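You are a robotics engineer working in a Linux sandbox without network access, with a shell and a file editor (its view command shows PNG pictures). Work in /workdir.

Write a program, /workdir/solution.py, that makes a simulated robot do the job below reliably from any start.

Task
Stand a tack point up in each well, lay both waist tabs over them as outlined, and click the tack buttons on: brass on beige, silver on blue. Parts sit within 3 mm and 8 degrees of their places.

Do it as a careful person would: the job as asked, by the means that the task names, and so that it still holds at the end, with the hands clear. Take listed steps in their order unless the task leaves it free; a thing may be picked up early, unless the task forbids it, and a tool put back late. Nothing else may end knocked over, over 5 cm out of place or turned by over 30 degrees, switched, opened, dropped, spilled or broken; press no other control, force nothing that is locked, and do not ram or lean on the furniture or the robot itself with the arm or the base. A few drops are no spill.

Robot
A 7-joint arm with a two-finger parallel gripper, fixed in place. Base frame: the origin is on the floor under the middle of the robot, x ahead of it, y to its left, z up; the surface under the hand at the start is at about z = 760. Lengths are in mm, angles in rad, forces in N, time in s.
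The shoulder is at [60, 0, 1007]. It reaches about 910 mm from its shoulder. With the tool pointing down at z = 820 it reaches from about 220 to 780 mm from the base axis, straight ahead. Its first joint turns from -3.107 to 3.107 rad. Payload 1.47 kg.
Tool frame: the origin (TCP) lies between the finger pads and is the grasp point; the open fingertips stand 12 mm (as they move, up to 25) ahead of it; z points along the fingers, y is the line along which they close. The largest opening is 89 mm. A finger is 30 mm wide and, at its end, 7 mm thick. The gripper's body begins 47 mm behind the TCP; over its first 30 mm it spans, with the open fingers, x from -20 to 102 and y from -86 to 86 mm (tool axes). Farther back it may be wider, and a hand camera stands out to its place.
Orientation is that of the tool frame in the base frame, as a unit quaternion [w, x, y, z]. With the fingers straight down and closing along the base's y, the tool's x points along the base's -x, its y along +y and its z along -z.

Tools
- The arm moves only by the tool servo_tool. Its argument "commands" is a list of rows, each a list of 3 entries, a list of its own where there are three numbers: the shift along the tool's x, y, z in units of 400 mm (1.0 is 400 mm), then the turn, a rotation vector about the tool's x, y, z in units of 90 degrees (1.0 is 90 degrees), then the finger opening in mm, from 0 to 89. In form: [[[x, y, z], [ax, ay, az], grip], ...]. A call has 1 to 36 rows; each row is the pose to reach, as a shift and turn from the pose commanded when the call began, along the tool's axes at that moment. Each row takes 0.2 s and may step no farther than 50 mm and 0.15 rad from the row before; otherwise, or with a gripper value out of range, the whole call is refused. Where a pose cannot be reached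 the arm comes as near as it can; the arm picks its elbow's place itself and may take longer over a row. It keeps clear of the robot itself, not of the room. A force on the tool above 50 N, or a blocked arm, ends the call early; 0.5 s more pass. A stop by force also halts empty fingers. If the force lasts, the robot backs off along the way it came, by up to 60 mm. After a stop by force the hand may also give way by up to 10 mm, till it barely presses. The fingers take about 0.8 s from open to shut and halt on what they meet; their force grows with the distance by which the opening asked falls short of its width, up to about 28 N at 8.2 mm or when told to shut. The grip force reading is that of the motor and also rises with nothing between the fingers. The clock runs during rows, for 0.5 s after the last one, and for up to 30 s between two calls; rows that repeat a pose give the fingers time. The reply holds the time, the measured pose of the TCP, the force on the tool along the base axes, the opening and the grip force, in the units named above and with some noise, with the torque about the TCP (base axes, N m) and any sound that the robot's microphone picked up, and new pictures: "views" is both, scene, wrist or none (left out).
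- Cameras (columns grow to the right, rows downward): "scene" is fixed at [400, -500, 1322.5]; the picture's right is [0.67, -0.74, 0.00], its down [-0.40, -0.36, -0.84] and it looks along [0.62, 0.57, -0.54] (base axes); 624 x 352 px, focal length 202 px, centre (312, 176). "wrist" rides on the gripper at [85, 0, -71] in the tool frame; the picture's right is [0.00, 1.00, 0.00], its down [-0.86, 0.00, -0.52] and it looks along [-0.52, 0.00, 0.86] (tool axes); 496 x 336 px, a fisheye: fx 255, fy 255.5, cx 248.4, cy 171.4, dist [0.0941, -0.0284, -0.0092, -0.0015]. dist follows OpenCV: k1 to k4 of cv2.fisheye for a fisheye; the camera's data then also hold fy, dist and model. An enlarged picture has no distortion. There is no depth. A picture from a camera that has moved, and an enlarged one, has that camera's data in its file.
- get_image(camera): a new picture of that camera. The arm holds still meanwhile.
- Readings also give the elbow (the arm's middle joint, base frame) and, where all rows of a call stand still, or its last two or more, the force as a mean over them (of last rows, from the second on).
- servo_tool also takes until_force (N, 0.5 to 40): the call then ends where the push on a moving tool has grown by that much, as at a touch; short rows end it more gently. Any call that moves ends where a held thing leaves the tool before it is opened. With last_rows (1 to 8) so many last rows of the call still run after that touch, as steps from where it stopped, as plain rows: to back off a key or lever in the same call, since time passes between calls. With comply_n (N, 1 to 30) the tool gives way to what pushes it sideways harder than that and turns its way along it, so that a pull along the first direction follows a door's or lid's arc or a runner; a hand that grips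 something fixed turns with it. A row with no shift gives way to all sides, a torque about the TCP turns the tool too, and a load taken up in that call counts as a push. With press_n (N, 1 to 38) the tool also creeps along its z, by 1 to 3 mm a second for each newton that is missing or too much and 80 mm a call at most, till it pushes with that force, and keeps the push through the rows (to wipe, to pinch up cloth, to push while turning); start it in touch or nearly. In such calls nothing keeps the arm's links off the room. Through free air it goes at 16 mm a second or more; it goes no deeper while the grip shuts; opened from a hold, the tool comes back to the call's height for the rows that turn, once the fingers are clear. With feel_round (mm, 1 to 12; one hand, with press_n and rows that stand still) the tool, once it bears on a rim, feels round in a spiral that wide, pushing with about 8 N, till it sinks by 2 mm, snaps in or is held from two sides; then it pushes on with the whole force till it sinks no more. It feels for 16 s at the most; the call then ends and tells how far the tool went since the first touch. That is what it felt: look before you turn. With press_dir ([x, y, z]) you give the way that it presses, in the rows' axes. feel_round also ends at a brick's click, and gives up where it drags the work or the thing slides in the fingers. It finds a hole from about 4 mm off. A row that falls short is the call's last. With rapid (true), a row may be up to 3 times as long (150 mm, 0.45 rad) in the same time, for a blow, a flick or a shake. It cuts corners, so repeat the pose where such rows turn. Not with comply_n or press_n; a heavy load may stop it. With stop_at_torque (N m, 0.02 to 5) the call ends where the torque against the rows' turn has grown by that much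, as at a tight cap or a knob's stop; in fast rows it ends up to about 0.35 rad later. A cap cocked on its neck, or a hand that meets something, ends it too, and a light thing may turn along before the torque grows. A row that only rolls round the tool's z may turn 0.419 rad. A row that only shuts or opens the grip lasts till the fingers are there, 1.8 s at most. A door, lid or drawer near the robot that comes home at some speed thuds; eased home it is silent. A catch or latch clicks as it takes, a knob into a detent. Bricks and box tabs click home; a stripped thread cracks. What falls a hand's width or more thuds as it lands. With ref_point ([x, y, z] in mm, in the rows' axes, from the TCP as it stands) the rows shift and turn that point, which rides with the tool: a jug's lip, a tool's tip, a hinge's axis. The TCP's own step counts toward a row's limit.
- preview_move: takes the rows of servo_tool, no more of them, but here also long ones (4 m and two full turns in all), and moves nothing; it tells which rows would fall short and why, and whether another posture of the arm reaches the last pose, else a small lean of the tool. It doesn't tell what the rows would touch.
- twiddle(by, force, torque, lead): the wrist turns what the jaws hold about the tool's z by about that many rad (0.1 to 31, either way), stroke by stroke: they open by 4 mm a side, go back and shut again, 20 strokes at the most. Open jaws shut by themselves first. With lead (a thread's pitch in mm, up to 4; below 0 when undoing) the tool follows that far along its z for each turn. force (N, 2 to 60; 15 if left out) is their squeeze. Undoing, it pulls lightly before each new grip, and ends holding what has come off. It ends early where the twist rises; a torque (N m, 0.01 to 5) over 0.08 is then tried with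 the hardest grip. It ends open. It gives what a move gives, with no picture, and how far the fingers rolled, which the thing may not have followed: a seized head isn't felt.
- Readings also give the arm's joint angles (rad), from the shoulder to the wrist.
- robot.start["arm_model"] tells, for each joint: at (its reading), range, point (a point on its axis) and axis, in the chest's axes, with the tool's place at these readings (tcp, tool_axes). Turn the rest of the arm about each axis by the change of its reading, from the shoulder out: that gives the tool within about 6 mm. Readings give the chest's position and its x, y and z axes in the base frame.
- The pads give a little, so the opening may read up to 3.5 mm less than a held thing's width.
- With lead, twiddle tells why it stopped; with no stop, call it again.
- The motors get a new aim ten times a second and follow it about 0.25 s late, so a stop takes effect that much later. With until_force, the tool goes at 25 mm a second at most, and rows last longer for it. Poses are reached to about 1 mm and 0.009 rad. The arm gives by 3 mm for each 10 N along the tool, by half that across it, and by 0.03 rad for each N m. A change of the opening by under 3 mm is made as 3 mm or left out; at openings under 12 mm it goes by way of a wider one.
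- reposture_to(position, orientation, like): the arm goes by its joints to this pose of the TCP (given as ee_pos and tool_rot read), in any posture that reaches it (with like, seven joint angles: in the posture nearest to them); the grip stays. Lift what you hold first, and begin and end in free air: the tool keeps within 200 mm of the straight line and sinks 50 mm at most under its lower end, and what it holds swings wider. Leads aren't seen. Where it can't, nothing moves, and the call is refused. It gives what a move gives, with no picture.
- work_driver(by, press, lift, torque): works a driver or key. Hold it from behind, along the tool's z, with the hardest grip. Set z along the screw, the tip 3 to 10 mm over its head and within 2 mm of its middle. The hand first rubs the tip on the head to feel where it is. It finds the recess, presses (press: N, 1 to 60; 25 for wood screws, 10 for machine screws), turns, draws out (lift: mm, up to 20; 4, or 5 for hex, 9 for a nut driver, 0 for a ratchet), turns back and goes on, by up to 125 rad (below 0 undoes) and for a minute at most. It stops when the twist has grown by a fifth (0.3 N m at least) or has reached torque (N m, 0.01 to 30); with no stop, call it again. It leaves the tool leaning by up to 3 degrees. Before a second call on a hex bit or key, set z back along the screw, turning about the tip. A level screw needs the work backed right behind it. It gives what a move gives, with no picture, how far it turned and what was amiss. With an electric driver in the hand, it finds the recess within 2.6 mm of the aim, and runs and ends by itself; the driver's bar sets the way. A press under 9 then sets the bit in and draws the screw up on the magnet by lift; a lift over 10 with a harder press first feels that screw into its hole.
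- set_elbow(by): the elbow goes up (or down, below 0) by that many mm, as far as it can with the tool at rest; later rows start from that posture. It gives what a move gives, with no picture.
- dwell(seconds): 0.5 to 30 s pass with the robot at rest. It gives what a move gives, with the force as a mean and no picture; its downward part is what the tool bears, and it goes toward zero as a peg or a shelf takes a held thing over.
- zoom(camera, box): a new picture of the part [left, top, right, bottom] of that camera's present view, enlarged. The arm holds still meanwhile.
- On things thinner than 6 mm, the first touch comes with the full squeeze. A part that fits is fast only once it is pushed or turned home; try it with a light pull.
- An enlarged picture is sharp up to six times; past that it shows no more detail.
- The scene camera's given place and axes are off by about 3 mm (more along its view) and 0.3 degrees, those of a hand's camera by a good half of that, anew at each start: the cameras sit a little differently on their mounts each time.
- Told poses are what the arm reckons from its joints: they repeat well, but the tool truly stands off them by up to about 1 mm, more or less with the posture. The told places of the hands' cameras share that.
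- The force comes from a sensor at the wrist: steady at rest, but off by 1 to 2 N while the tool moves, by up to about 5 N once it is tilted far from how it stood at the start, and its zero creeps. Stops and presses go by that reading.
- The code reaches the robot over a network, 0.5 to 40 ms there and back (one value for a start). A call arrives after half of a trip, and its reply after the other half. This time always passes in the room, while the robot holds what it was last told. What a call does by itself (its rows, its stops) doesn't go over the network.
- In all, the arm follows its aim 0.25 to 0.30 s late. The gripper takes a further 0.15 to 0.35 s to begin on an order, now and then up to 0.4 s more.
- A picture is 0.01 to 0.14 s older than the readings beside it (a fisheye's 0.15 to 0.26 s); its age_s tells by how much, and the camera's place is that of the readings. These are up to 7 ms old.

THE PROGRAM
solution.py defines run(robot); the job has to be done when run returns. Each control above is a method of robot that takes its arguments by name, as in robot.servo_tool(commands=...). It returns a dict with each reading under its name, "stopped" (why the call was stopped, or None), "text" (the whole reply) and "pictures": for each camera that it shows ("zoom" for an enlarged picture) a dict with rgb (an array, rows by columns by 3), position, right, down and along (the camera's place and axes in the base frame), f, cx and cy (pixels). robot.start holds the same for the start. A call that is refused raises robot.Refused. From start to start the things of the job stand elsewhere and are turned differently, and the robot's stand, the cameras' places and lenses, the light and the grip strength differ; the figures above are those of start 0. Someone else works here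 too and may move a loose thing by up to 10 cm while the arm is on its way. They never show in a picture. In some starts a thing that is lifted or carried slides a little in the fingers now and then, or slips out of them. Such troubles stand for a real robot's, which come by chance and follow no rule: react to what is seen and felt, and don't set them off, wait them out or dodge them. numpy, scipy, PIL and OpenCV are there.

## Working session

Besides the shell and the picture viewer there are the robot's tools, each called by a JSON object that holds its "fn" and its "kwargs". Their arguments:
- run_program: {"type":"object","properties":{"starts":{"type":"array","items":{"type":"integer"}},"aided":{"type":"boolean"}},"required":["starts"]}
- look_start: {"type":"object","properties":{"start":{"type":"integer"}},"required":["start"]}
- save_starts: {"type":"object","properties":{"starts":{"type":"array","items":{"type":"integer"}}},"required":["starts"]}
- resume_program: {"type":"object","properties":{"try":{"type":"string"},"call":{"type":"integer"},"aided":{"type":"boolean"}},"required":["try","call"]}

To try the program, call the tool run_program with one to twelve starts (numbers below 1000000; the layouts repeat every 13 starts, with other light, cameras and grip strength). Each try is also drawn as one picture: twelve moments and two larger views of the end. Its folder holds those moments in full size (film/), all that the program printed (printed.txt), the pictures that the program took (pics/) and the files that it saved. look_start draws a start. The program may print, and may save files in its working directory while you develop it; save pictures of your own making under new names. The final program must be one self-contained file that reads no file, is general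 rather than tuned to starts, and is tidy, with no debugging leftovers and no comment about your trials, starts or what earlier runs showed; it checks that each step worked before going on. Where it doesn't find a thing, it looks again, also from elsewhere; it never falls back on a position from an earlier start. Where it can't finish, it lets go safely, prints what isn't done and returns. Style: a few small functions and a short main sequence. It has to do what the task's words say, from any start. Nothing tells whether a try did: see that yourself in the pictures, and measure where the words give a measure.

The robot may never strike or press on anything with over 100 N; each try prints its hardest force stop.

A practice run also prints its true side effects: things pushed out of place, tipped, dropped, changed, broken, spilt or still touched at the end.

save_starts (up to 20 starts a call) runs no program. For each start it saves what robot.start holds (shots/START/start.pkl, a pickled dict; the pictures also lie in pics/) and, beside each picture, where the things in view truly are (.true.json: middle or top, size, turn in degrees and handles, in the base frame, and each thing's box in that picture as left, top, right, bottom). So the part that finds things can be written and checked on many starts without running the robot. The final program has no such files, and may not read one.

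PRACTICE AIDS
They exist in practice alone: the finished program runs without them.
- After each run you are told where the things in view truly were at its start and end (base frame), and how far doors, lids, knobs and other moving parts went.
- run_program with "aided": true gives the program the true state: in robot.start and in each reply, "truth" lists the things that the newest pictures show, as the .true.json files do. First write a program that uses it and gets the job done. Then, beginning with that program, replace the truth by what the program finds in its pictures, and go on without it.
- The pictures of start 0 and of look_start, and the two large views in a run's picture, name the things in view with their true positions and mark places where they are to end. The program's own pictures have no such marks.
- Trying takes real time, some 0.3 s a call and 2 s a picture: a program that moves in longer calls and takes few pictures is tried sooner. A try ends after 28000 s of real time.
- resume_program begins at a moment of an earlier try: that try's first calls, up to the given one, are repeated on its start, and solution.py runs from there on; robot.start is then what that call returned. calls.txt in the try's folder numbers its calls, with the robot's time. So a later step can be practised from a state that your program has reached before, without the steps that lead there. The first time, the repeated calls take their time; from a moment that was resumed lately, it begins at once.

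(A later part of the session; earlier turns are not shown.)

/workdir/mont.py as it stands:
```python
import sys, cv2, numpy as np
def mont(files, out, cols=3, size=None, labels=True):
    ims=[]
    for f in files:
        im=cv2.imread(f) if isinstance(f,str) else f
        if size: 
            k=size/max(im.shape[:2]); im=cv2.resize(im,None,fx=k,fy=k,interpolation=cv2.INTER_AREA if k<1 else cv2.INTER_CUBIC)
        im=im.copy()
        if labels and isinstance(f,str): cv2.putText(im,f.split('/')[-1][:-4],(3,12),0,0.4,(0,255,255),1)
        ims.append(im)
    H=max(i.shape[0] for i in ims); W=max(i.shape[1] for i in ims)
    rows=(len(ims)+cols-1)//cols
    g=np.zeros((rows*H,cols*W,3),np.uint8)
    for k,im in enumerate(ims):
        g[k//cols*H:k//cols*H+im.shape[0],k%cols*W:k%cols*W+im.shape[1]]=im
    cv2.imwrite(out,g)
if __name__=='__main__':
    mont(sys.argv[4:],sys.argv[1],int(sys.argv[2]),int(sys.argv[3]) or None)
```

```bash
cd /workdir && cat src/g_jig.py src/h_bench.py src/i_plan.py
```

```text
# ---------------------------------------------------------------- the jig

class Unfinished(Exception):
    """The job can't be carried on."""


def match_flat(model, pic, centre, yaws, span, step):
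    """The best match (score, pose) of a level model."""
    return search(model, [pic], centre, [(yaw, 0, 0) for yaw in yaws], span, step)[0]


def spot_jig(arm):
    """Looks round from high up for the jig's outlines."""
    arm.move(np.r_[arm.p[:2], max(arm.p[2], HIGH)])
    start = bearing(arm.p)
    for swing in (0.3, -0.3, 0.9, -0.9, 1.5, -1.5, 0.0, 0.6):
        point = 580 * heading(start + swing) + (TABLE + JIG_HEIGHT) * UP
        if arm.face(point, 480):
            score, pose = match_flat(JIG, arm.glance(), point, np.arange(0, 2 * np.pi, 0.05), 300, 1.6)
            if score > 0.78:
                return pose
    raise Unfinished("the jig was not found")


def fit_jig(pic, pose):
    """The jig's pose near the given one, in an uncalibrated picture."""
    _, pose = match_flat(JIG, pic, pose[:3], pose[3] + np.linspace(-0.05, 0.05, 9), 10, 0.6)
    return refine(JIG, pose, [pic], (2, 1.5, 1, 0.6, 0.6))


def calibrate(arm):
    """Finds the jig, and the camera's true place on the hand from views of it and a touch."""
    for _ in range(3):
        pose = spot_jig(arm)
        pics = [arm.look(JIG.at(pose), 20) for swing, pitch, distance in ((0, 0.5, 330), (2.1, 0, 220), (0, 0, 200), (-2.1, 0, 220))
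                if arm.face(pose[:3], distance, pitch, swing)]
        fits = [fit_jig(pic, pose) for pic in pics]
        if len(fits) < 3 or min(quality for quality, _ in fits) < 0.5:
            continue
        edges = [nearest_edges(JIG, fit, pic, 0.6) for (_, fit), pic in zip(fits, pics)]

        def errors(x, top=None):
            seen = [misfit(JIG, np.r_[x[6:], 0, 0], mounted(pic, x[:6]), e) for pic, e in zip(pics, edges)]
            return np.concatenate(seen + [(x[:6] - arm.told_mount) / np.repeat([4, 0.01], 3), [0 if top is None else 10 * (x[8] - top)]])

        result = least_squares(errors, np.r_[arm.mount, fits[0][1][:4]], x_scale="jac")
        top = touch(arm, result.x[6:9]) if result.fun.std() < 0.3 else None
        if top is not None:
            result = least_squares(errors, result.x, x_scale="jac", args=(top,))
            log('cal', result.x[:3] - arm.told_mount[:3], np.degrees(result.x[3:6]), result.x[6:], result.fun.std(), top)
            arm.mount = result.x[:6]
            return np.r_[result.x[6:], 0, 0]
    raise Unfinished("the views of the jig do not agree")


def touch(arm, point):
    """The level at which the shut fingers feel a surface near the point, or None."""
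    p = point + fingertips(0) * UP
    arm.move(grip=0)
    arm.travel(p + 50 * UP, attitude(bearing(SHOULDER - p)))
    arm.move(p + 6 * UP, until_force=3)
    level = None if arm.move(p - 5 * UP, step=0.7, until_force=2) else arm.p[2] - fingertips(0)
    arm.move(p + 50 * UP, grip=89)
    return level if level is not None and abs(level - point[2]) < 3 else None

# ---------------------------------------------------------------- finding things on the table

class Bench:
    """What is known of the work place: the jig's pose, and where loose parts may lie."""

    def __init__(self, arm):
        self.arm, self.jig = arm, calibrate(arm)
        self.sightings, self.refuted, self.surveys = [], [], 0

    def at(self, x, y, z=0.0):
        """A point given in the jig's axes."""
        return self.jig[:3] + turn(self.jig[3] * UP) @ [x, y, z]

    def distance(self, points):
        """How far points are from the jig's middle, seen from above."""
        return np.linalg.norm((points - self.jig[:3])[..., :2], axis=-1)

    def wells(self):
        return [self.at(x, y) for x, y in product(WELLS, ROWS.values())]

    def forget(self, place):
        self.sightings = [s for s in self.sightings if not any_within([place], s[2], 10)]


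def jig_stayed(bench):
    """Fits the jig in the present view and tells whether it is still there. If not, it is found anew."""
    arm, known = bench.arm, bench.jig
    pic = arm.look(JIG.at(known), 12)
    score, pose = match_flat(JIG, pic, known[:3], known[3] + np.linspace(-0.04, 0.04, 7), 9, 0.6)
    quality, pose = refine(JIG, pose, [pic], (1, 0.6, 0.6), free=[0, 1, 3])
    log("jig", round(score, 2), round(quality, 2), pose[:2] - known[:2], np.degrees(pose[3] - known[3]).round(2))
    log("jigpic", keep(known))
    stayed = score > 0.3 and np.linalg.norm(pose[:2] - known[:2]) < 4 and abs(pose[3] - known[3]) < 0.04
    if not stayed:
        arm.face(known[:3], 400, pitch=0.3)
        score, pose = match_flat(JIG, arm.look(known[:3], 220), known[:3], known[3] + np.arange(-1, 1, 0.04), 130, 1.3)
        log("jig anew", score, pose)
        pose = pose if score > 0.55 else spot_jig(arm)
        pose = fit_jig(arm.look(JIG.at(pose), 20), pose)[1]
    bench.jig = np.r_[pose[:2], known[2], pose[3], 0, 0]
    return stayed


def survey(bench):
    """Scans the table round the jig for parts, each time from a little elsewhere."""
    arm = bench.arm
    outward = heading(bearing(bench.jig[:3] - SHOULDER))
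    along = np.cross(UP, outward)
    middle = np.r_[bench.jig[:2], TABLE + 7] + 25 * (bench.surveys % 3) * heading(2.4 * bench.surveys)
    bench.sightings, bench.surveys = [], bench.surveys + 1
    arm.move(arm.aim[0] + 40 * UP, grip=89)
    arm.face(middle, 480)
    for i, j in ((-1, 0), (-1, -1), (1, -1), (1, 0), (1, 1), (-1, 1)):
        centre = middle + 120 * i * outward + 240 * j * along
        if arm.face(centre, 480, pitch=0.4):
            bench.sightings += sightings(arm.look(centre, 175), centre, 180)
    log("survey", len(bench.sightings))


def views(bench, point, half):
    """Pictures of the point from up to three sides, the last from above. The hand keeps to the jig's side."""
    arm = bench.arm
    distance = 240 if bench.distance(point) < 130 else 350
    side = np.copysign(1, np.cross(point - SHOULDER, point - bench.jig[:3])[2])
    slant = 0.5 if np.linalg.norm((point - SHOULDER)[:2]) > 580 else -0.5
    arm.move(grip=89)
    return [arm.look(point, half) for pitch, tip in ((slant, 0), (0, -0.55 * side), (0, 0))
            if arm.face(point, distance, STRAIGHT_DOWN + pitch, tip=tip)]


def examine(bench, point, span=8.0):
    """The part that lies near the point, or None."""
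    pics = views(bench, point, 40)
    return identify(pics, point, span) if len(pics) > 1 else None


def find_part(bench, kind):
    """Examines the most promising places till one holds a part of this kind; surveys again where they don't."""
    for attempt in range(5):
        if attempt or not bench.sightings:
            survey(bench)
        if attempt == 3:
            bench.refuted = []
        for _ in range(4 + 4 * attempt):
            barred = bench.refuted + (bench.wells() if attempt < 2 else [])
            hopes = [s for s in bench.sightings if s[1] is kind and not any_within(barred, s[2], 9)]
            if not hopes:
                break
            promise, _, place = max(hopes, key=lambda s: s[0])
            log("try", kind.name, round(promise, 2))
            part = examine(bench, place)
            bench.forget(place)
            if part is None or (tilt_of(part.pose) < 0.2 and any_within(bench.wells(), part.pose[:3], 4)):
                bench.refuted.append(place)
                if promise > 0.75 and attempt == 0:
                    break
            elif part.kind is kind:
                return part
            else:
                bench.sightings.append((1.0, part.kind, part.pose[:3]))
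    raise Unfinished(f"no loose {kind.name} was found")


def tab_shows(pic, name, point):
    """Whether the picture has this tab's colour round the point."""
    return np.linalg.norm(colour_at(pic, point, 10) - TAB_COLOURS[name]) < 0.3


def find_tab(bench, name):
    """The pose of the tab of this colour."""
    arm = bench.arm
    arm.move(arm.aim[0] + 40 * UP, grip=89)
    for shift in (0, 150, -150, 60, -60):
        centre = bench.jig[:3] + shift * heading(bearing(bench.jig[:3]) + np.pi / 2)
        if arm.face(centre, 480, pitch=0.4):
            pic = arm.glance()
            found = peaks(TAB, pic, centre, [(yaw, 0, 0) for yaw in np.arange(0, 2 * np.pi, 0.05)], 330, 1.4, 0.45)
            found = [f for f in found if tab_shows(pic, name, f[1][:3])]
            log("tabs", name, *[(f[0], f[1][:2], colour_at(pic, f[1][:3], 10)) for f in found])
            for _, guess in sorted(found, key=lambda f: -f[0])[:2]:
                pose = examine_tab(bench, guess)
                if pose is not None:
                    return pose
    raise Unfinished(f"the {name} tab was not found")


def examine_tab(bench, guess):
    """The exact pose of a tab that lies about as guessed, or None."""
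    pics = views(bench, guess[:3], 100)
    if len(pics) < 2:
        return None
    attitudes = [(guess[3] + yaw, 0, 0) for yaw in np.linspace(-0.06, 0.06, 9)]
    score, pose = search(TAB, pics, guess[:3], attitudes, 10, 0.8, np.arange(TABLE + 3, TABLE + 32, 1.5) - guess[2])[0]
    quality, pose = refine(TAB, pose, pics, (3, 2, 1.5, 1, 0.6))
    log("tab", round(score, 2), round(quality, 2), pose[:3], np.degrees(pose[3:]), truth(pose[:3]))
    return pose if quality > 0.5 else None

# ---------------------------------------------------------------- choosing how to take a part

Grip = namedtuple("Grip", "height width depth")  # above the part's middle; between the pads; inside the fingertips
CAP, PIN, HEAD = Grip(1.75, 18.9, 3.6), Grip(3.0, 4.0, 4.9), Grip(-6.4, 14.0, 3.5)
Grasp = namedtuple("Grasp", "p R width opening upright_at")  # upright_at: the hand's pitch that makes the part upright
PITCHES = (-0.21, 1.19)  # beyond these the hand's body would come down on the table
TIPS = fingertips(18)


class Clutter:
    """The strong edges in a view from above. They stand for things that the hand should keep off."""

    def __init__(self, pic, centre, half):
        tone, valid = plan(pic, centre, half, 1.0)
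        slopes = [ndimage.gaussian_filter(tone, (1.3, 1.3, 0), order=order) for order in ((0, 1, 0), (1, 0, 0))]
        self.edges = np.where(valid, np.clip(np.linalg.norm(slopes, axis=(0, 3)) / 0.08 - 0.7, 0, 1), 1)
        x, y = np.meshgrid(*[np.arange(-half, half + 1.0)] * 2)
        self.points = centre + np.dstack([x, y, 0 * x])

    def at(self, points):
        return ndimage.map_coordinates(self.edges, (points - self.points[0, 0]).T[1::-1], order=0)


def hand_points(opening):
    """Points on the fingers and on the rest of the hand, in the tool's axes."""
    across = np.outer((-1, 1), opening / 2 + np.array([-4, -1, 2, 5, 8, 11])).ravel()
    fingers = product(np.linspace(-17, 17, 11), across, TIPS - np.array([0, 8, 20]))
    knuckles = product((-15, 0, 15), (-55, -45, -35, 35, 45, 55), (-5, -25))
    body = product((-20, 40, 102), (-86, -43, 0, 43, 86), (-47, -77))
    wrist = product((-50, 50), (-40, -20, 0, 20, 40), (-100, -130, -160, -200, -250))
    return np.array([*fingers, *knuckles, *body, *wrist])


def crowding(bench, clutter, points, place):
    """How badly the hand's points, at work on the place, come near things there or lean out toward the furniture."""
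    height = np.maximum(points[:, 2] - TABLE - 6, 0)
    near_things = clutter.at(points) @ (np.exp(-height / 10) + 0.15 * (height < 55)) / 35
    outward = bench.distance(points).max() - max(260, bench.distance(place) + 45)
    return near_things + (max(outward, 0) / 25) ** 2


def sag(R, opening):
    """How far the fingers' lowest corner is below the TCP."""
    return np.abs(R[2, :2]) @ [15, opening / 2 + 7] - TIPS * R[2, 2]


def attitudes_round(axis):
    """Attitudes of the hand that have this axis between the pads, each with the pitch that makes it upright."""
    level = unit(np.cross(axis, UP) + [0, 1e-6, 0])
    for spin, upright_at in product(np.arange(36) * np.pi / 18, np.arange(-36, 36) * np.pi / 36):
        y = turn(spin * axis) @ level
        R = np.c_[np.cross(axis, y), y, -axis] @ turn([0, upright_at, 0])
        if abs(y[2]) < 0.45 and PITCHES[0] <= np.arctan2(R[2, 0], -R[2, 2]) <= PITCHES[1]:
            yield R, upright_at


def grasps(part):
    """The ways to take a part, as (effort, grasp). The effort grows with the regrasps needed to get it upright."""
    model, middle, tilt = part.kind.model, part.pose[:3], tilt_of(part.pose)
    axis = UP if tilt < 0.13 else axis_of(part.pose)
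    grip = CAP if model is BUTTON else PIN if tilt < 1.2 else HEAD
    opening, centre = max(grip.width + 12, 18), middle + grip.height * axis
    for (R, upright_at), x in product(attitudes_round(axis), (-11, 0, 11)):
        p = centre - R @ [x, 0, TIPS - grip.depth]
        p = p + max(foot_of(model, part.pose) + 0.8 - p[2] + sag(R, opening), 0) * UP
        on_pad = (centre - p) @ R
        if abs(on_pad[0]) > 13.5 or on_pad[2] > TIPS - 1.5 or (grip is PIN and upright_at and x * upright_at >= 0):
            continue
        release = np.clip(upright_at, *PITCHES)
        left, final = abs(upright_at - release), attitude(0, release)
        fall = sag(final, opening) + final[2] @ ((middle - p) @ R) - model.rise(left)
        regrasps = (upright_at != 0) + (left > (0.6 if model is BUTTON else 0.95)) + (left > 1.8)
        lean = np.arccos(min(-R[2, 2], 1))
        off_pad = 0.4 * (x < 11) if grip is PIN else 0.015 * abs(x)
        yield (1.5 * regrasps + 1.2 * left + 0.5 * lean + 0.2 * abs(release) + 2 * abs(R[2, 1]) + 0.15 * max(fall, 0) + off_pad,
               Grasp(p, R, grip.width, opening, upright_at))


def choose_grasp(bench, part, tried):
    """The best grasp, unlike the attitudes tried before. The camera has to be over the part."""
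    place = part.pose[:3]
    clutter = Clutter(bench.arm.look(place, 110), place, 110)
    clutter.edges[np.linalg.norm(clutter.points - place, axis=2) < part.kind.model.radius + 3.5] = 0
    options = [option for option in grasps(part) if reachable(option[1].p, option[1].R, 4)]
    if not options:
        raise Unfinished(f"a {part.kind.name} is out of reach")
    hand = hand_points(options[0][1].opening)

    def cost(option):
        effort, grasp = option
        repeats = sum(np.exp(-2 * np.sum((grasp.R - R) ** 2)) for R in tried)
        effort += 2.5 * (grasp.R[2, 2] > -0.6 and bench.distance(place) > 170)
        return effort + crowding(bench, clutter, grasp.p + hand @ grasp.R.T, place) + 1.5 * repeats + 0.05 * abs(roll(grasp.p, grasp.R))

    grasp = min(options, key=cost)[1]
    log("grasp", cost(min(options, key=cost)), min(options, key=cost)[0], "pitch", np.degrees(np.arctan2(grasp.R[2, 0], -grasp.R[2, 2])), "alpha", np.degrees(grasp.upright_at), "roll", roll(grasp.p, grasp.R), (place - grasp.p) @ grasp.R)
    return grasp


def free_spot(bench):
    """A bare place on the table beside the jig, and the clutter round it."""
    centre = np.r_[bench.jig[:2], TABLE]
    bench.arm.face(centre, 450)
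    clutter = Clutter(bench.arm.look(centre, 220), centre, 200)
    room = ndimage.distance_transform_edt(clutter.edges < 0.6)
    gap = np.linalg.norm(np.maximum(np.abs((clutter.points - centre) @ turn(bench.jig[3] * UP))[..., :2] - [90, 64], 0), axis=2)
    remote = np.abs(np.linalg.norm((clutter.points - SHOULDER)[..., :2], axis=2) - 520)
    merit = np.minimum(np.minimum(room, gap), 45) - 0.05 * remote - 100 * (gap > room + 12)
    log("spot", clutter.points[np.unravel_index(merit.argmax(), merit.shape)], room[np.unravel_index(merit.argmax(), merit.shape)])
    return clutter.points[np.unravel_index(merit.argmax(), merit.shape)], clutter
```

```bash
cd /workdir && cat src/j_handle.py src/k_steps.py src/z_main.py xcommon.py
```

```text
# ---------------------------------------------------------------- handling

Hold = namedtuple("Hold", "width middle axes")  # of the thing in the fingers, in the tool's axes


def carried(p, R):
    """The place over p at which the fingers clear all that lies on the table."""
    return np.r_[p[:2], CARRY + sag(R, 20)]


def near_jig(bench, p):
    """The place on the way from the jig to p up to which there is no furniture."""
    return p - np.r_[(p - bench.jig[:3])[:2], 0] * max(1 - 150 / max(bench.distance(p), 1), 0)


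def approach(bench, p, R):
    """Comes to the pose from above, feeling its way once it leaves the jig's surroundings."""
    arm, over = bench.arm, carried(p, R)
    return arm.travel(near_jig(bench, over), R) and arm.move(over, until_force=8) and arm.move(p, until_force=6)


def withdraw(bench):
    """Goes up, and back toward the jig."""
    arm = bench.arm
    over = carried(*arm.aim)
    arm.move(over, step=15)
    arm.move(near_jig(bench, over))


def let_go(bench, opening):
    bench.arm.move(grip=opening, hold=4)
    withdraw(bench)


def lower(arm, p, force=3.0, beyond=0.0):
    """Goes slowly down to p, or on beyond it, till something is touched. Tells how far above p the tool stays."""
    clear = arm.move(p - beyond * UP, step=1.0, until_force=force)
    short = arm.p[2] - p[2]
    log("  lower", arm.p - p, arm.reply["force"], (arm.reply["stopped"] or "")[:60])
    if not clear:
        arm.move(arm.p + 0.7 * UP)
    return short


def lower_exactly(arm, p, clearance, force):
    """Lowers to p, making up at that clearance for what the arm lags sideways. Tells how far above p the tool stays."""
    if arm.move(p + (clearance + 8) * UP, until_force=6) and arm.move(p + clearance * UP, step=1.5, until_force=force):
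        lag = (arm.aim[0] - arm.p) * [1, 1, 0]
        arm.move(arm.aim[0] + lag)
        log("  lag", lag, arm.p - p)
        return lower(arm, p + lag, force, 3)
    return arm.p[2] - p[2]


def holds(arm, hold):
    """Whether the fingers are as far apart as the thing is wide."""
    return -2.5 < arm.reply["opening"] - hold.width < 2


def refind(arm, model, pose, span):
    """A part's match and pose in a close picture, given its level and lean."""
    pic = arm.look(pose[:3], 16 + span)
    _, pose = search(model, [pic], pose[:3], [pose[3:]], span, 0.3)[0]
    _, pose = refine(model, pose, [pic], (0.7, 0.4, 0.4), free=[0, 1])
    return search(model, [pic], pose[:3], [pose[3:]], 0.25, 0.25)[0][0], pose


def pick(bench, part, grasp):
    """Takes a part up and returns the hold on it; None if it has gone, or something was in the way."""
    arm, hold = bench.arm, None
    back = 28 * unit(UP - grasp.R[2, 1] * grasp.R[:, 1])
    arm.move(grip=grasp.opening)
    if approach(bench, grasp.p + back, grasp.R):
        score, pose = refind(arm, part.kind.model, part.pose, 6)
        p = grasp.p + pose[:3] - part.pose[:3]
        log("near", score, pose[:3] - part.pose[:3], truth(pose[:3]))
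        if score > 0.35 and arm.move(p + back / 2, until_force=6) and lower(arm, p) < 2.6:
            hold = Hold(grasp.width, (pose[:3] - arm.p) @ arm.R, arm.R.T @ turn([pose[3], pose[4], 0]))
            arm.move(grip=0)
            log("shut", arm.reply["opening"], arm.reply["force"])
            if not holds(arm, hold):
                hold = None
                arm.move(grip=grasp.opening)
    withdraw(bench)
    log("picked", hold and (arm.reply["opening"], truth(arm.p + arm.R @ hold.middle)))
    return hold if hold and holds(arm, hold) else None


def set_down(bench, part, grasp, hold, spot, clutter):
    """Puts the held part on the spot, as near to upright as the hand can pitch."""
    arm, hand = bench.arm, hand_points(grasp.opening)
    pitch = np.clip(grasp.upright_at, *PITCHES)
    middle = spot + part.kind.model.rise(abs(grasp.upright_at - pitch)) * UP
    poses = [(middle - R @ hold.middle, R) for R in (attitude(yaw, pitch) for yaw in np.arange(36) * np.pi / 18)]
    poses.sort(key=lambda f: crowding(bench, clutter, f[0] + hand @ f[1].T, spot) + 0.2 * np.abs(f[1] - grasp.R).sum())
    for p, R in islice((pose for pose in poses if reachable(*pose)), 0, 24, 3):
        if approach(bench, p + 15 * UP, R) and (not holds(arm, hold) or lower(arm, p, 2.5, 3) < 8):
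            break
        withdraw(bench)
    log("set down", arm.p - p, "roll", roll(p, R), arm.reply["opening"], truth(middle))
    let_go(bench, grasp.opening + 8)


def fetch(bench, kind, part=None):
    """Ends with a part of this kind upright in the fingers. One that lies tilted or far off is first stood up nearby."""
    tried = []
    for _ in range(14):
        part = part if part and part.kind is kind else find_part(bench, kind)
        grasp = choose_grasp(bench, part, tried)
        spot, clutter = free_spot(bench) if grasp.upright_at else (None, None)
        hold = pick(bench, part, grasp)
        if hold is None:
            tried.append(grasp.R)
            part = examine(bench, part.pose[:3], 20)
        elif spot is None:
            return hold
        else:
            set_down(bench, part, grasp, hold, spot, clutter)
            tried, part = [], examine(bench, spot + 7 * UP, 22)
    raise Unfinished(f"a {kind.name} could not be taken up")

# ---------------------------------------------------------------- tacks

def over_jig(bench, x, y, yaws=(np.pi / 2, -np.pi / 2)):
    """Brings the hand over a place on the jig, and makes sure that the jig is still there."""
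    for _ in range(4):
        point = bench.at(x, y)
        R = min((attitude(bench.jig[3] + yaw) for yaw in yaws), key=lambda R: abs(roll(point, R)))
        if bench.arm.travel(carried(point, R), R) and jig_stayed(bench):
            return
    raise Unfinished("the hand could not be brought over the jig")


def upright_near(arm, model, point, radius, least=0.5):
    """The middle of an upright part within that radius of the point and on its level, or None."""
    score, pose = refind(arm, model, np.r_[point, 0, 0], radius + 2)
    log("upright", model.height, model.front, score, pose[:3] - point, truth(point), keep(model.height, model.front, point))
    return pose[:3] if score > least and np.linalg.norm(pose[:3] - point) < radius else None


def put(arm, model, hold, seat, clearance, force):
    """Lowers the held part till its middle is at the seat, and tells how far above that it stays."""
    seen = upright_near(arm, model, arm.p + arm.R @ hold.middle, 5) if model else None
    middle = hold.middle * [1, 0, 1] if seen is None else (seen - arm.p) @ arm.R
    log("in hand", hold.middle, middle)
    return lower_exactly(arm, seat - arm.aim[1] @ middle, clearance, force)


def tack_seat(bench, x, y):
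    return bench.at(x, y, TACK.height / 2 - WELL_DEPTH)


def stand_tack(bench, x, y, disturbed=False):
    """Sees to it that a tack stands in this well."""
    arm = bench.arm
    for _ in range(7):
        over_jig(bench, x, y)
        if upright_near(arm, TACK, tack_seat(bench, x, y), 1.8) is not None:
            return
        hold = fetch(bench, COPPER, examine(bench, tack_seat(bench, x, y), 22) if disturbed else None)
        over_jig(bench, x, y)
        if holds(arm, hold):
            short = put(arm, HELD_TACK if hold.middle[0] > 8 else None, hold, tack_seat(bench, x, y), WELL_DEPTH + 3, 3)
            log("tack put", short)
        let_go(bench, 20)
        disturbed = True
    raise Unfinished("a tack would not stand in its well")


# ---------------------------------------------------------------- tabs

def take_tab(bench, pose):
    """Takes the tab that lies at about this pose by its edges. Returns the hold on it, or None."""
    arm = bench.arm
    flip = min((0, np.pi), key=lambda f: max(abs(roll(at[:3], attitude(at[3] + f))) for at in (pose, bench.jig)))

    def grasp():
        axes = Flat.axes(pose)
        return pose[:3] + axes @ [-3.5, 0, fingertips(TAB_WIDTH) - TAB_HEIGHT - 1.5], axes @ attitude(flip)

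    arm.move(grip=TAB_WIDTH + 14)
    p, R = grasp()
    if approach(bench, p + 45 * UP, R):
        pic = arm.look(TAB.at(pose), 10)
        score, pose = search(TAB, [pic], pose[:3], [pose[3:] + [yaw, 0, 0] for yaw in np.linspace(-0.04, 0.04, 5)], 7, 0.6)[0]
        quality, pose = refine(TAB, pose, [pic], (1.5, 1, 0.6), free=[0, 1, 3])
        log("tab near", score, quality, pose[:3], np.degrees(pose[3:]), truth(pose[:3] - 2 * UP))
        p, R = grasp()
        if score > 0.5 and arm.move(p + 12 * UP, R, until_force=6) and lower(arm, p) < 3:
            hold = Hold(TAB_WIDTH, (pose[:3] - arm.p) @ arm.R, arm.R.T @ Flat.axes(pose))
            arm.move(grip=TAB_WIDTH - 8.5)
            if holds(arm, hold):
                withdraw(bench)
                return hold if holds(arm, hold) else None
    let_go(bench, TAB_WIDTH + 14)
    return None


def refit_tab(arm, hold):
    """The hold on the tab as the camera sees it now."""
    axes = arm.R @ hold.axes
    pose = np.r_[arm.p + arm.R @ hold.middle, bearing(axes[:, 0]), np.cross(UP, axes[:, 2])[:2]]
    pic = arm.look(TAB.at(pose), 8)
    log("tab guess", keep(pose))
    quality, pose = refine(TAB, pose, [pic], (4, 3, 2, 1.5, 1, 0.6))
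    seen = Hold(TAB_WIDTH, (pose[:3] - arm.p) @ arm.R, arm.R.T @ Flat.axes(pose))
    log("tab in hand", quality, hold.middle, seen.middle, np.degrees(Rotation.from_matrix(seen.axes @ hold.axes.T).as_rotvec()), truth(pose[:3] - 2 * UP, arm.R))
    return seen if quality > 0.4 else hold


def put_tab(bench, hold, pose):
    """Lowers the held tab to the pose and tells how far above that it stays."""
    R = Flat.axes(pose) @ hold.axes.T
    p = pose[:3] - R @ hold.middle
    return lower_exactly(bench.arm, p, 15, 4) if approach(bench, p + 35 * UP, R) else np.inf


def point_through(bench, name, x, radius):
    """Where the tack in this well stands out of the tab, at the tab's top, or None."""
    arm, up = bench.arm, POINT.height / 2 * UP
    middle = upright_near(arm, POINT, bench.at(x, ROWS[name], TAB_HEIGHT) + up, radius)
    log("colours", colour_at(arm.seen, bench.at(x, ROWS[name], TAB_HEIGHT), 10), middle is not None and colour_at(arm.seen, middle, 1.5))
    return middle - up if middle is not None and tab_shows(arm.seen, name, middle - up) else None


def lay_tab(bench, name):
    """Threads the tab onto the tacks of its row, till all three show through it."""
    arm, y, home = bench.arm, ROWS[name], None
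    for _ in range(6):
        pose = find_tab(bench, name)
        home = pose if home is None else home
        hold = take_tab(bench, pose)
        if hold is None:
            continue
        over_jig(bench, 0, -y, [0 if hold.axes[0, 0] < 0 else np.pi])
        tacks = [upright_near(arm, TACK, tack_seat(bench, x, y), 2.5) for x in WELLS]
        missing = [x for x, tack in zip(WELLS, tacks) if tack is None]
        if not holds(arm, hold):
            continue
        hold = refit_tab(arm, hold)
        if not missing:
            offset = np.mean([tack - tack_seat(bench, x, y) for x, tack in zip(WELLS, tacks)], axis=0)
            if put_tab(bench, hold, np.r_[bench.at(0, y, TAB_HEIGHT) + offset, bench.jig[3:]]) < 3:
                let_go(bench, TAB_WIDTH + 12)
                if all(point_through(bench, name, x, 3) is not None for x in WELLS):
                    return
                continue
            withdraw(bench)
        if holds(arm, hold):
            put_tab(bench, hold, home)
        let_go(bench, TAB_WIDTH + 12)
        for x in missing:
            stand_tack(bench, x, y, disturbed=True)
    raise Unfinished(f"the {name} tab would not go over its tacks")


# ---------------------------------------------------------------- buttons

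def press_home(bench, seat):
    """Presses on a button's cap with the shut fingers, harder and harder, till it clicks. Tells whether it is home."""
    arm, heard = bench.arm, bench.arm.clicks
    p = seat + (BUTTON.height / 2 + fingertips(0)) * UP
    arm.move(grip=0)
    arm.move(p + 8 * UP, until_force=6)
    arm.move(p - 3 * UP, step=1.0, until_force=3)
    log("touch", arm.p - p)
    for force in (15, 22, 30, 38, 38):
        if arm.clicks == heard:
            arm.move(hold=12, press_n=force, comply_n=3)
            log("press", force, arm.reply["force"], arm.p - p, arm.clicks - heard, arm.reply["stopped"])
    home = arm.clicks > heard or arm.p[2] < p[2] - 0.2
    arm.move(arm.p + 10 * UP, step=4)
    withdraw(bench)
    return home


def click_button(bench, kind, name, x):
    """Puts a button on the tack in this well and presses it till it clicks."""
    arm, part = bench.arm, None
    for _ in range(6):
        hold = fetch(bench, kind, part)
        over_jig(bench, x, ROWS[name])
        point = point_through(bench, name, x, 5)
        seat = (bench.at(x, ROWS[name], TAB_HEIGHT) if point is None else point) + BUTTON.height / 2 * UP
        heard = arm.clicks
        if holds(arm, hold):
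            short = put(arm, BUTTON, hold, seat, 11, 6)
            log("button put", short, arm.clicks - heard)
        let_go(bench, 32)
        middle = upright_near(arm, BUTTON, seat + UP, 2.5)
        if middle is not None:
            if arm.clicks > heard or press_home(bench, middle - UP):
                return
            break
        part = examine(bench, seat, 22)
    raise Unfinished(f"a {kind.name} would not click on")


def run(robot):
    spy(robot)
    arm = Arm(robot)
    log("start", DEV.update(arm=arm))
    steps = [(f"tack {n + 1} of the {name} row", stand_tack, (x, y)) for name, y in ROWS.items() for n, x in enumerate(WELLS)]
    steps += [(f"the {name} tab", lay_tab, (name,)) for name in ROWS]
    steps += [(f"{kind.name} {n + 1}", click_button, (kind, name, x))
              for name, kind in (("beige", BRASS), ("blue", SILVER)) for n, x in enumerate(WELLS)]
    try:
        bench = Bench(arm)
        while steps:
            _, step, arguments = steps[0]
            log("=====", steps[0][0])
            step(bench, *arguments)
            steps.pop(0)
    except Unfinished as trouble:
        print(f"Stopped: {trouble}. Not done: {', '.join(name for name, _, _ in steps)}.")
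    arm.move(arm.aim[0] + 80 * UP, grip=89)
    log("end")

import pickle, time
np.set_printoptions(suppress=True, precision=2, linewidth=250)
DEV = dict(truth=[], calls=0, t=0, file=None, t0=time.time())
def spy(robot):
    DEV['file'] = open('log.txt', 'w')
    for name in ('servo_tool', 'reposture_to', 'zoom', 'get_image', 'dwell'):
        def wrapf(f, name):
            def g(**kw):
                try:
                    r = f(**kw)
                except robot.Refused as e:
                    log('  REFUSED', name, str(e)[:150]); raise
                DEV['calls'] += 1
                if r.get('truth'): DEV['truth'] = r['truth']
                DEV['t'] = r.get('t', DEV['t'])
                if r.get('stopped') and not (kw.get('until_force', 99) < 6.5 and len(kw['commands']) > 8): log('  stopped', name, str(r['stopped'])[:110], r.get('force'))
                for l in r['text'].splitlines():
                    if l.startswith('heard'): log('  ', l)
                return r
            return g
        setattr(robot, name, wrapf(getattr(robot, name), name))
def log(*a):
    def f(x):
        if isinstance(x, (float, np.floating)): return '%.2f' % x
        if isinstance(x, tuple): return '(' + ' '.join(f(y) for y in x) + ')'
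        return str(x)
    if DEV['file']: print('%4d %4.0f' % (DEV['calls'], DEV['t']), *[f(x) for x in a], file=DEV['file'], flush=True)
def truth(P, R=np.eye(3)):
    T = [t for t in DEV['truth'] if 'tack' in t['name'] or 'tab' in t['name']]
    if not T: return ''
    t = min(T, key=lambda t: np.linalg.norm(np.array(t['centre']) - P)); d = np.array(t['centre']) - P
    return 'T:%s %s tilt %s%s' % (t['name'].split()[0], ((d + 0.0) @ R).round(1), t['tilt'], ' yaw %s' % t['yaw'] if 'tab' in t['name'] else '') if np.linalg.norm(d) < 25 else 'T:none'
def keep(*data):
    import os
    DEV['kept'] = n = DEV.get('kept', 0) + 1
    pic = dict(DEV['arm'].seen); pic['rgb'] = cv2.imencode('.jpg', pic['rgb'], [cv2.IMWRITE_JPEG_QUALITY, 95, cv2.IMWRITE_JPEG_SAMPLING_FACTOR, cv2.IMWRITE_JPEG_SAMPLING_FACTOR_444])[1]
    with open('kept.pkl', 'ab') as f: pickle.dump(dict(n=n, call=DEV['calls'], pic=pic, data=data, p=DEV['arm'].p, R=DEV['arm'].R, truth=DEV['truth']), f)
    return '#%d' % n
```

```bash
cd /workdir && ls runs && cat show.sh stats.py vis.py t_seat.py exp9.py && nproc && free -g
```

```text
002_start1
003_start0
004_start0
005_start0
005_start3
006_start13
006_start14
006_start15
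006_start16
006_start17
006_start18
006_start19
006_start20
006_start21
006_start22
006_start23
006_start24
007_start0
008_start0
009_start0
010_start0
011_start26
011_start27
011_start28
011_start29
011_start30
011_start32
011_start35
011_start37
011_start38
012_start0
013_start0
014_start28
014_start29
014_start37
014_start38
#!/bin/sh
# show.sh run from to
awk -v a=$2 -v b=$3 '$1>=a && $1<=b' runs/$1/log.txt | grep -v "jigpic\|tab guess\|  lag\|colours" | sed 's/stopped in row [0-9]*: the force on the tool changed.*/TOUCH/; s/; the commanded pose is now the measured one//; s/  */ /g; s/\[ /[/g' | cut -c1-150
import sys,re,glob,numpy as np,collections
np.set_printoptions(suppress=True,precision=2,linewidth=200)
S=collections.defaultdict(list)
for pat in sys.argv[1:]:
  for f in sorted(glob.glob(f'runs/{pat}*/log.txt')):
    for l in open(f):
        w=l.split()[2:]; T=re.search(r'T:(\w+)',l); T=T.group(1) if T else '?'
        nums=lambda s:[float(x) for x in re.findall(r'-?\d+\.?\d*',s)]
        if w[0]=='upright':
            near = T not in('none','beige','blue') 
            S[f'upright h{w[1]} f{w[2]} '+('true' if near else 'none')].append(float(w[3]))
        elif w[0]=='near': S['near '+T].append(float(w[1]))
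        elif w[0]=='identify':
            tilt=re.search(r'tilt (\d+)',l); 
            S['identify '+T+(' tilted' if tilt and int(tilt.group(1))>5 else '')].append(max(float(w[1]),float(w[2])))
        elif w[0]=='jig' and w[1]!='anew': S['jig'].append(float(w[1]))
        elif w[0] in('tack','button','tab') and w[1]=='put': S[w[0]+' put'].append(float(w[2]))
        elif w[0]=='lag': v=nums(l.split('lag')[1]); S['lag'].append(np.hypot(*v[:2])); S['after lag'].append(np.hypot(*v[3:5]))
        elif w[0]=='press' and w[-2]=='1' or w[0]=='press' and ' 1 ' in l[-12:]: S['click at'].append(float(w[1]))
for k in sorted(S):
    v=np.sort(S[k]); print(f'{k:28s} n={len(v):3d}', v if len(v)<12 else f'{v[:4]} med {np.median(v):.2f} {v[-4:]}')
import glob as _g
log=lambda *a: None
truth=lambda *a: ""
for _f in sorted(_g.glob('/workdir/src/[a-y]_*.py')): exec(compile(open(_f).read(),_f,'exec'))
import pickle, json, glob, time, sys
from dev import dataset, load, save, rect
from mont import mont
np.set_printoptions(suppress=True,precision=2,linewidth=170)
def overlay(model,pose,pic,half=16,size=240,col=(0,255,0)):
    P=pose[:3]; u,v=project(pic,P); k=half*pic['f']/((P-pic['position'])@pic['along']); s=k/(size/2)
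    im=cv2.warpAffine(pic['rgb'],np.array([[s,0,u-k],[0,s,v-k]]),(size,size),flags=cv2.INTER_CUBIC|cv2.WARP_INVERSE_MAP)[:,:,::-1].copy()
    if model is not None:
        p,t,seen=model(pose,pic['position'])
        for q in (project(pic,p[seen])-[u-k,v-k])/s:
            x,y=int(round(q[0])),int(round(q[1]))
            if 0<=x<size and 0<=y<size: im[y,x]=col
    return im
keep=lambda *a: ''
def kept(run):
    out={}
    with open(glob.glob(f'/workdir/runs/{run}*/kept.pkl')[0] if '_' not in run else f'/workdir/runs/{run}/kept.pkl','rb') as f:
        while True:
            try: k=pickle.load(f)
            except EOFError: return out
            k['pic']['rgb']=cv2.imdecode(k['pic']['rgb'],1); out[k['n']]=k
from vis import *
rows=[]
for run in ('014_start28','014_start29','014_start37','014_start38'):
    K=kept(run); wells=[]
    for n,k in K.items():
        if len(k['data'])==3 and k['data'][0]==15 and k['data'][1]<0:
            P=k['data'][2]; pic=k['pic']
            T=[t for t in k['truth'] if 'copper' in t['name'] and np.linalg.norm(np.array(t['centre'])-P)<12]
            _,pose=search(TACK,[pic],P,[(0,0)],4,.3)[0]; pose=refine(TACK,pose,[pic],(.7,.4,.4),free=[0,1])[1]
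            s=search(TACK,[pic],pose[:3],[(0,0)],.25,.25)[0][0]
            att=[np.zeros(2)]+[t*heading(a)[:2] for t in (.15,.3) for a in np.arange(8)*np.pi/4]
            s2,p2=search(TACK,[pic],pose[:3],att,2,.3)[0]; p2=refine(TACK,p2,[pic],(.7,.4,.4),free=[0,1,3,4])[1]
            rows.append((T[0]['tilt'] if T else -1,s,np.linalg.norm(pose[:3]-P),np.degrees(tilt_of(p2)),*colour_at(pic,pose[:3]-4*UP,4)))
            if not T:
                best=max(((refine(Flat(circle(0,0,r,60)),np.r_[P[:2],P[2]-4.5,0,0,0],[pic],(1,.5,.3),free=[0,1]),r) for r in (7.6,7.8,8,8.2)),key=lambda f:f[0][0])
                wells.append((best[1],best[0][0],*((best[0][1][:3]-P)@k['R'])[:2]))
    print(run,'wells r,q,dx,dy (tool)'); print(np.array(wells)[:7].T)
rows=np.array(rows)
for name,m in (('empty',rows[:,0]<0),('seated',rows[:,0]==0),('tilted',rows[:,0]>0)):
    print(name,m.sum(),'min',rows[m].min(0),'max',rows[m].max(0))
print(rows[rows[:,0]>0])
def resumed(robot):
    spy(robot)
    r = robot.dwell(seconds=0.5); r['pictures'] = robot.get_image(camera='wrist')['pictures']
    robot.start = r; arm = Arm(robot); DEV.update(arm=arm); return arm
def run(robot):
    arm = resumed(robot)
    T = sorted([t for t in DEV['truth'] if 'brass' in t['name'] and t['centre'][2] > 780], key=lambda t: -t['centre'][2])
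    print([(t['centre']) for t in T], [t['centre'] for t in DEV['truth'] if 'jig' in t['name']])
    R = arm.R
    for t, opts in zip(T, (dict(comply_n=2), dict(comply_n=4), {})):
        seat = np.r_[t['centre'][:2], 782.5] - [0.7, -0.3, 0]
        p = seat + (BUTTON.height / 2 + fingertips(0)) * UP
        arm.move(p + 40 * UP, R, grip=0)
        arm.move(p + 8 * UP, until_force=6)
        arm.move(p - 3 * UP, step=1.0, until_force=3)
        print(opts, 'touch', arm.p - p)
        for force in (15, 22, 30, 38):
            arm.move(hold=12, press_n=force, **opts)
            print(force, arm.reply["force"], arm.reply['torque'], arm.p - p, np.degrees(Rotation.from_matrix(arm.R @ R.T).as_rotvec()), arm.clicks, arm.reply["stopped"])
        arm.move(arm.p + 10 * UP, step=4); arm.move(p + 40 * UP, R, grip=34); arm.look(seat, 60)
        print([(t['centre']) for t in DEV['truth'] if ('brass' in t['name'] or 'jig' in t['name'] or 'beige' in t['name']) and t['centre'][2] > 765])
2
               total        used        free      shared  buff/cache   available
Mem:               3           0           3           0           0           3
Swap:              0           0           0
```

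```bash
cd /workdir && grep -E "in hand|lag|lower|tack put|upright 15|=====" runs/014_start29/log.txt | head -70 | sed 's/stopped in row [0-9]*: the force on the tool changed.*/TOUCH/; s/  */ /g; s/\[ /[/g' | cut -c1-140
```

```text
 22 39 ===== tack 1 of the beige row
 26 41 upright 15 -inf 0.42 [0.27 0.02 0. ] T:none #2
 66 117 lower [0.06 0.05 -0.07] [-0.1, -0.1, -0.1] 
 73 127 upright 15 2.50 0.92 [2.3 0.67 0. ] T:copper [0.6 -0.1 -1.6] tilt 0 #4
 73 127 in hand [11.02 -0.15 23.01] [13.23 0.81 23.01]
 76 133 lag [0.63 0.39 -0. ] [0.77 0.51 6.65]
 77 134 lower [0.43 0.41 2.65] [-0.2, 0.1, 0.7] TOUCH
 78 135 tack put 2.65
 85 143 upright 15 -inf 0.88 [0.31 -0.34 0. ] T:copper [-0.5 -0.2 0.4] tilt 0 #6
 85 143 ===== tack 2 of the beige row
 89 146 upright 15 -inf 0.40 [0.01 0.35 0. ] T:none #8
 108 180 lower [-0.64 -0.1 -0.21] [-0.2, -0.2, 0.2] 
 114 189 in hand [-11.02 0.66 22.89] [-11.02 0. 22.89]
 117 195 lag [0.08 0.1 0. ] [-0.08 -0.1 5.58]
 118 197 lower [-0.25 -0.1 2.38] [0.1, -0.1, 0.2] TOUCH
 119 198 tack put 2.38
 126 205 upright 15 -inf 0.86 [0.61 -0.14 0. ] T:copper [-0.6 -0. 0.4] tilt 0 #11
 126 205 ===== tack 3 of the beige row
 130 208 upright 15 -inf 0.40 [0.08 0.11 0. ] T:none #13
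 149 246 lower [-0.27 0.27 -0.58] [-0.2, -0.3, 0.1] 
 155 256 in hand [-11.31 -0.25 22.5 ] [-11.31 -0. 22.5 ]
 158 262 lag [0.22 -0.02 0. ] [-0.12 0.12 6.07]
 159 264 lower [-0.24 0.64 3.27] [0.1, -0.3, 0.6] TOUCH
 160 265 tack put 3.27
 167 272 upright 15 -inf 0.73 [1.99 1.16 0. ] T:copper [0.6 0.7 1.4] tilt 16 #16
 186 302 lower [0.04 -0. 0.16] [-0.2, -0.7, 0.2] 
 192 310 in hand [-11.02 -0.03 23.27] [-11.02 -0. 23.27]
 195 316 lag [0.27 -0.33 -0. ] [0.93 0.03 5.6 ]
 196 318 lower [0.15 0.36 2.6 ] [-0.6, -0.4, 0.3] TOUCH
 197 319 tack put 2.60
 204 326 upright 15 -inf 0.85 [0.62 -0.05 0. ] T:copper [-0.8 -0.5 0.4] tilt 0 #19
 204 326 ===== tack 1 of the blue row
 208 329 upright 15 -inf 0.39 [0.33 -0.18 0. ] T:none #21
 230 369 lower [0.24 0.31 0.19] [0.2, -1.0, 0.2] 
 238 386 lower [0.35 0.08 2.07] [-0.4, -0.6, 0.1] TOUCH
 261 424 lower [-0.71 -0.19 -0.32] [-0.3, -0.7, -0.4] 
 268 432 upright 15 2.50 0.92 [0.82 0.64 0. ] T:copper [-0.5 0.9 -0.4] tilt 0 #23
 268 432 in hand [10.75 0.78 22.81] [11.79 0.81 22.81]
 271 438 lag [0.3 0.02 0. ] [-0.2 0.08 6.05]
 272 440 lower [0.01 0.15 0.35] [-0.3, -1.2, 0.2] TOUCH
 273 442 tack put 0.35
 280 449 upright 15 -inf 0.86 [0.04 0.14 0. ] T:copper [-0.9 0.8 0.4] tilt 0 #25
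 280 449 ===== tack 2 of the blue row
 284 452 upright 15 -inf 0.42 [0.09 0.04 0. ] T:none #27
 303 482 lower [0.13 0.19 0.14] [0.1, -1.0, -0.1] 
 310 490 upright 15 2.50 0.91 [0.5 -0.8 0. ] T:copper [-0. -0.7 -0.6] tilt 0 #29
 310 490 in hand [10.8 0.05 23.24] [10.66 0.98 23.24]
 313 496 lag [0.36 -0.2 0. ] [0.64 0.2 6.03]
 314 498 lower [0.28 0.2 2.63] [0.2, -0.7, -0.1] TOUCH
 315 499 tack put 2.63
 322 506 upright 15 -inf 0.86 [0.34 -0.07 0. ] T:copper [-0.6 0.1 0.4] tilt 0 #31
 322 506 ===== tack 3 of the blue row
 326 509 upright 15 -inf 0.42 [0.07 0.09 0. ] T:none #33
 416 676 lower [-0.4 0.54 -0.16] [1.2, -1.1, -0.4] 
 422 685 in hand [-11.3 0.58 23.07] [-11.3 0. 23.07]
 425 691 lag [0.15 -0.64 0. ] [-0.05 -0.46 6. ]
 426 693 lower [-0.4 0.58 1.3 ] [0.2, -0.5, 0.1] TOUCH
 427 694 tack put 1.30
 434 702 upright 15 -inf 0.71 [0.9 0.46 0. ] T:copper [-0.8 -0.4 1.4] tilt 15 #36
 434 702 ===== the beige tab
 456 734 lower [-0.28 0.23 0.67] [0.3, -1.0, -0.3] 
 463 743 upright 15 -inf 0.78 [-0.27 0.08 0. ] T:copper [-0.4 -0.9 0.4] tilt 0 #38
 464 743 upright 15 -inf 0.78 [0.21 0.15 0. ] T:copper [-0.1 -0.2 0.4] tilt 0 #39
 465 743 upright 15 -inf 0.82 [0.43 -0.06 0. ] T:copper [0.4 -0.7 0.4] tilt 0 #40
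 466 743 tab in hand 0.65 [3.48 0.39 19.43] [3.3 -0.17 17.23] [-0.81 0.17 0.28] T:beige [1.2 0.4 0.2] tilt 1 yaw -50.0
 473 754 lag [-0.39 0.07 0. ] [-0.61 -0.27 14.94]
 474 758 lower [0.38 0.26 3.74] [0.7, -0.7, -0.5] TOUCH
 484 773 lag [0.21 0.25 -0. ] [-0.21 -0.25 15.11]
 485 776 lower [0.08 0.29 6.51] [1.0, -0.4, -0.2] TOUCH
 511 812 lower [0.17 0.12 -0.32] [0.3, -1.0, -0.2] 
```

```bash
cd /workdir && ls runs/014_start29 runs/014_start29/film | head -40; wc -l runs/014_start29/calls.txt; sed -n 40,75p runs/014_start29/calls.txt | cut -c1-150
```

```text
runs/014_start29:
calls.txt
film
film.png
kept.pkl
log.txt
pics
printed.txt
solution.py

runs/014_start29/film:
00_0s.png
01_53s.png
02_95s.png
03_157s.png
04_251s.png
05_349s.png
06_538s.png
07_707s.png
08_872s.png
09_1074s.png
10_1257s.png
11_1519s.png
958 runs/014_start29/calls.txt
40 68.6 s dwell
41 68.6 s zoom
42 73.7 s reposture_to
43 75.2 s dwell
44 75.2 s zoom
45 81.2 s reposture_to
46 82.8 s dwell
47 82.8 s zoom
48 88.2 s servo_tool
49 90.8 s reposture_to
50 92.3 s dwell
51 92.4 s zoom
52 94.8 s reposture_to
53 96.3 s dwell
54 96.3 s zoom
55 98.1 s reposture_to
56 99.6 s dwell
57 99.6 s zoom
58 102.3 s zoom
59 104.7 s servo_tool
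60 107.3 s reposture_to
61 108.8 s dwell
62 110.0 s servo_tool
63 112.1 s servo_tool
64 112.1 s zoom
65 113.7 s servo_tool
66 117.4 s servo_tool
67 119.3 s servo_tool
68 121.1 s servo_tool
69 122.2 s servo_tool
70 125.1 s reposture_to
71 126.6 s dwell
72 126.6 s zoom
73 126.8 s zoom
74 129.4 s servo_tool
75 131.6 s servo_tool
```

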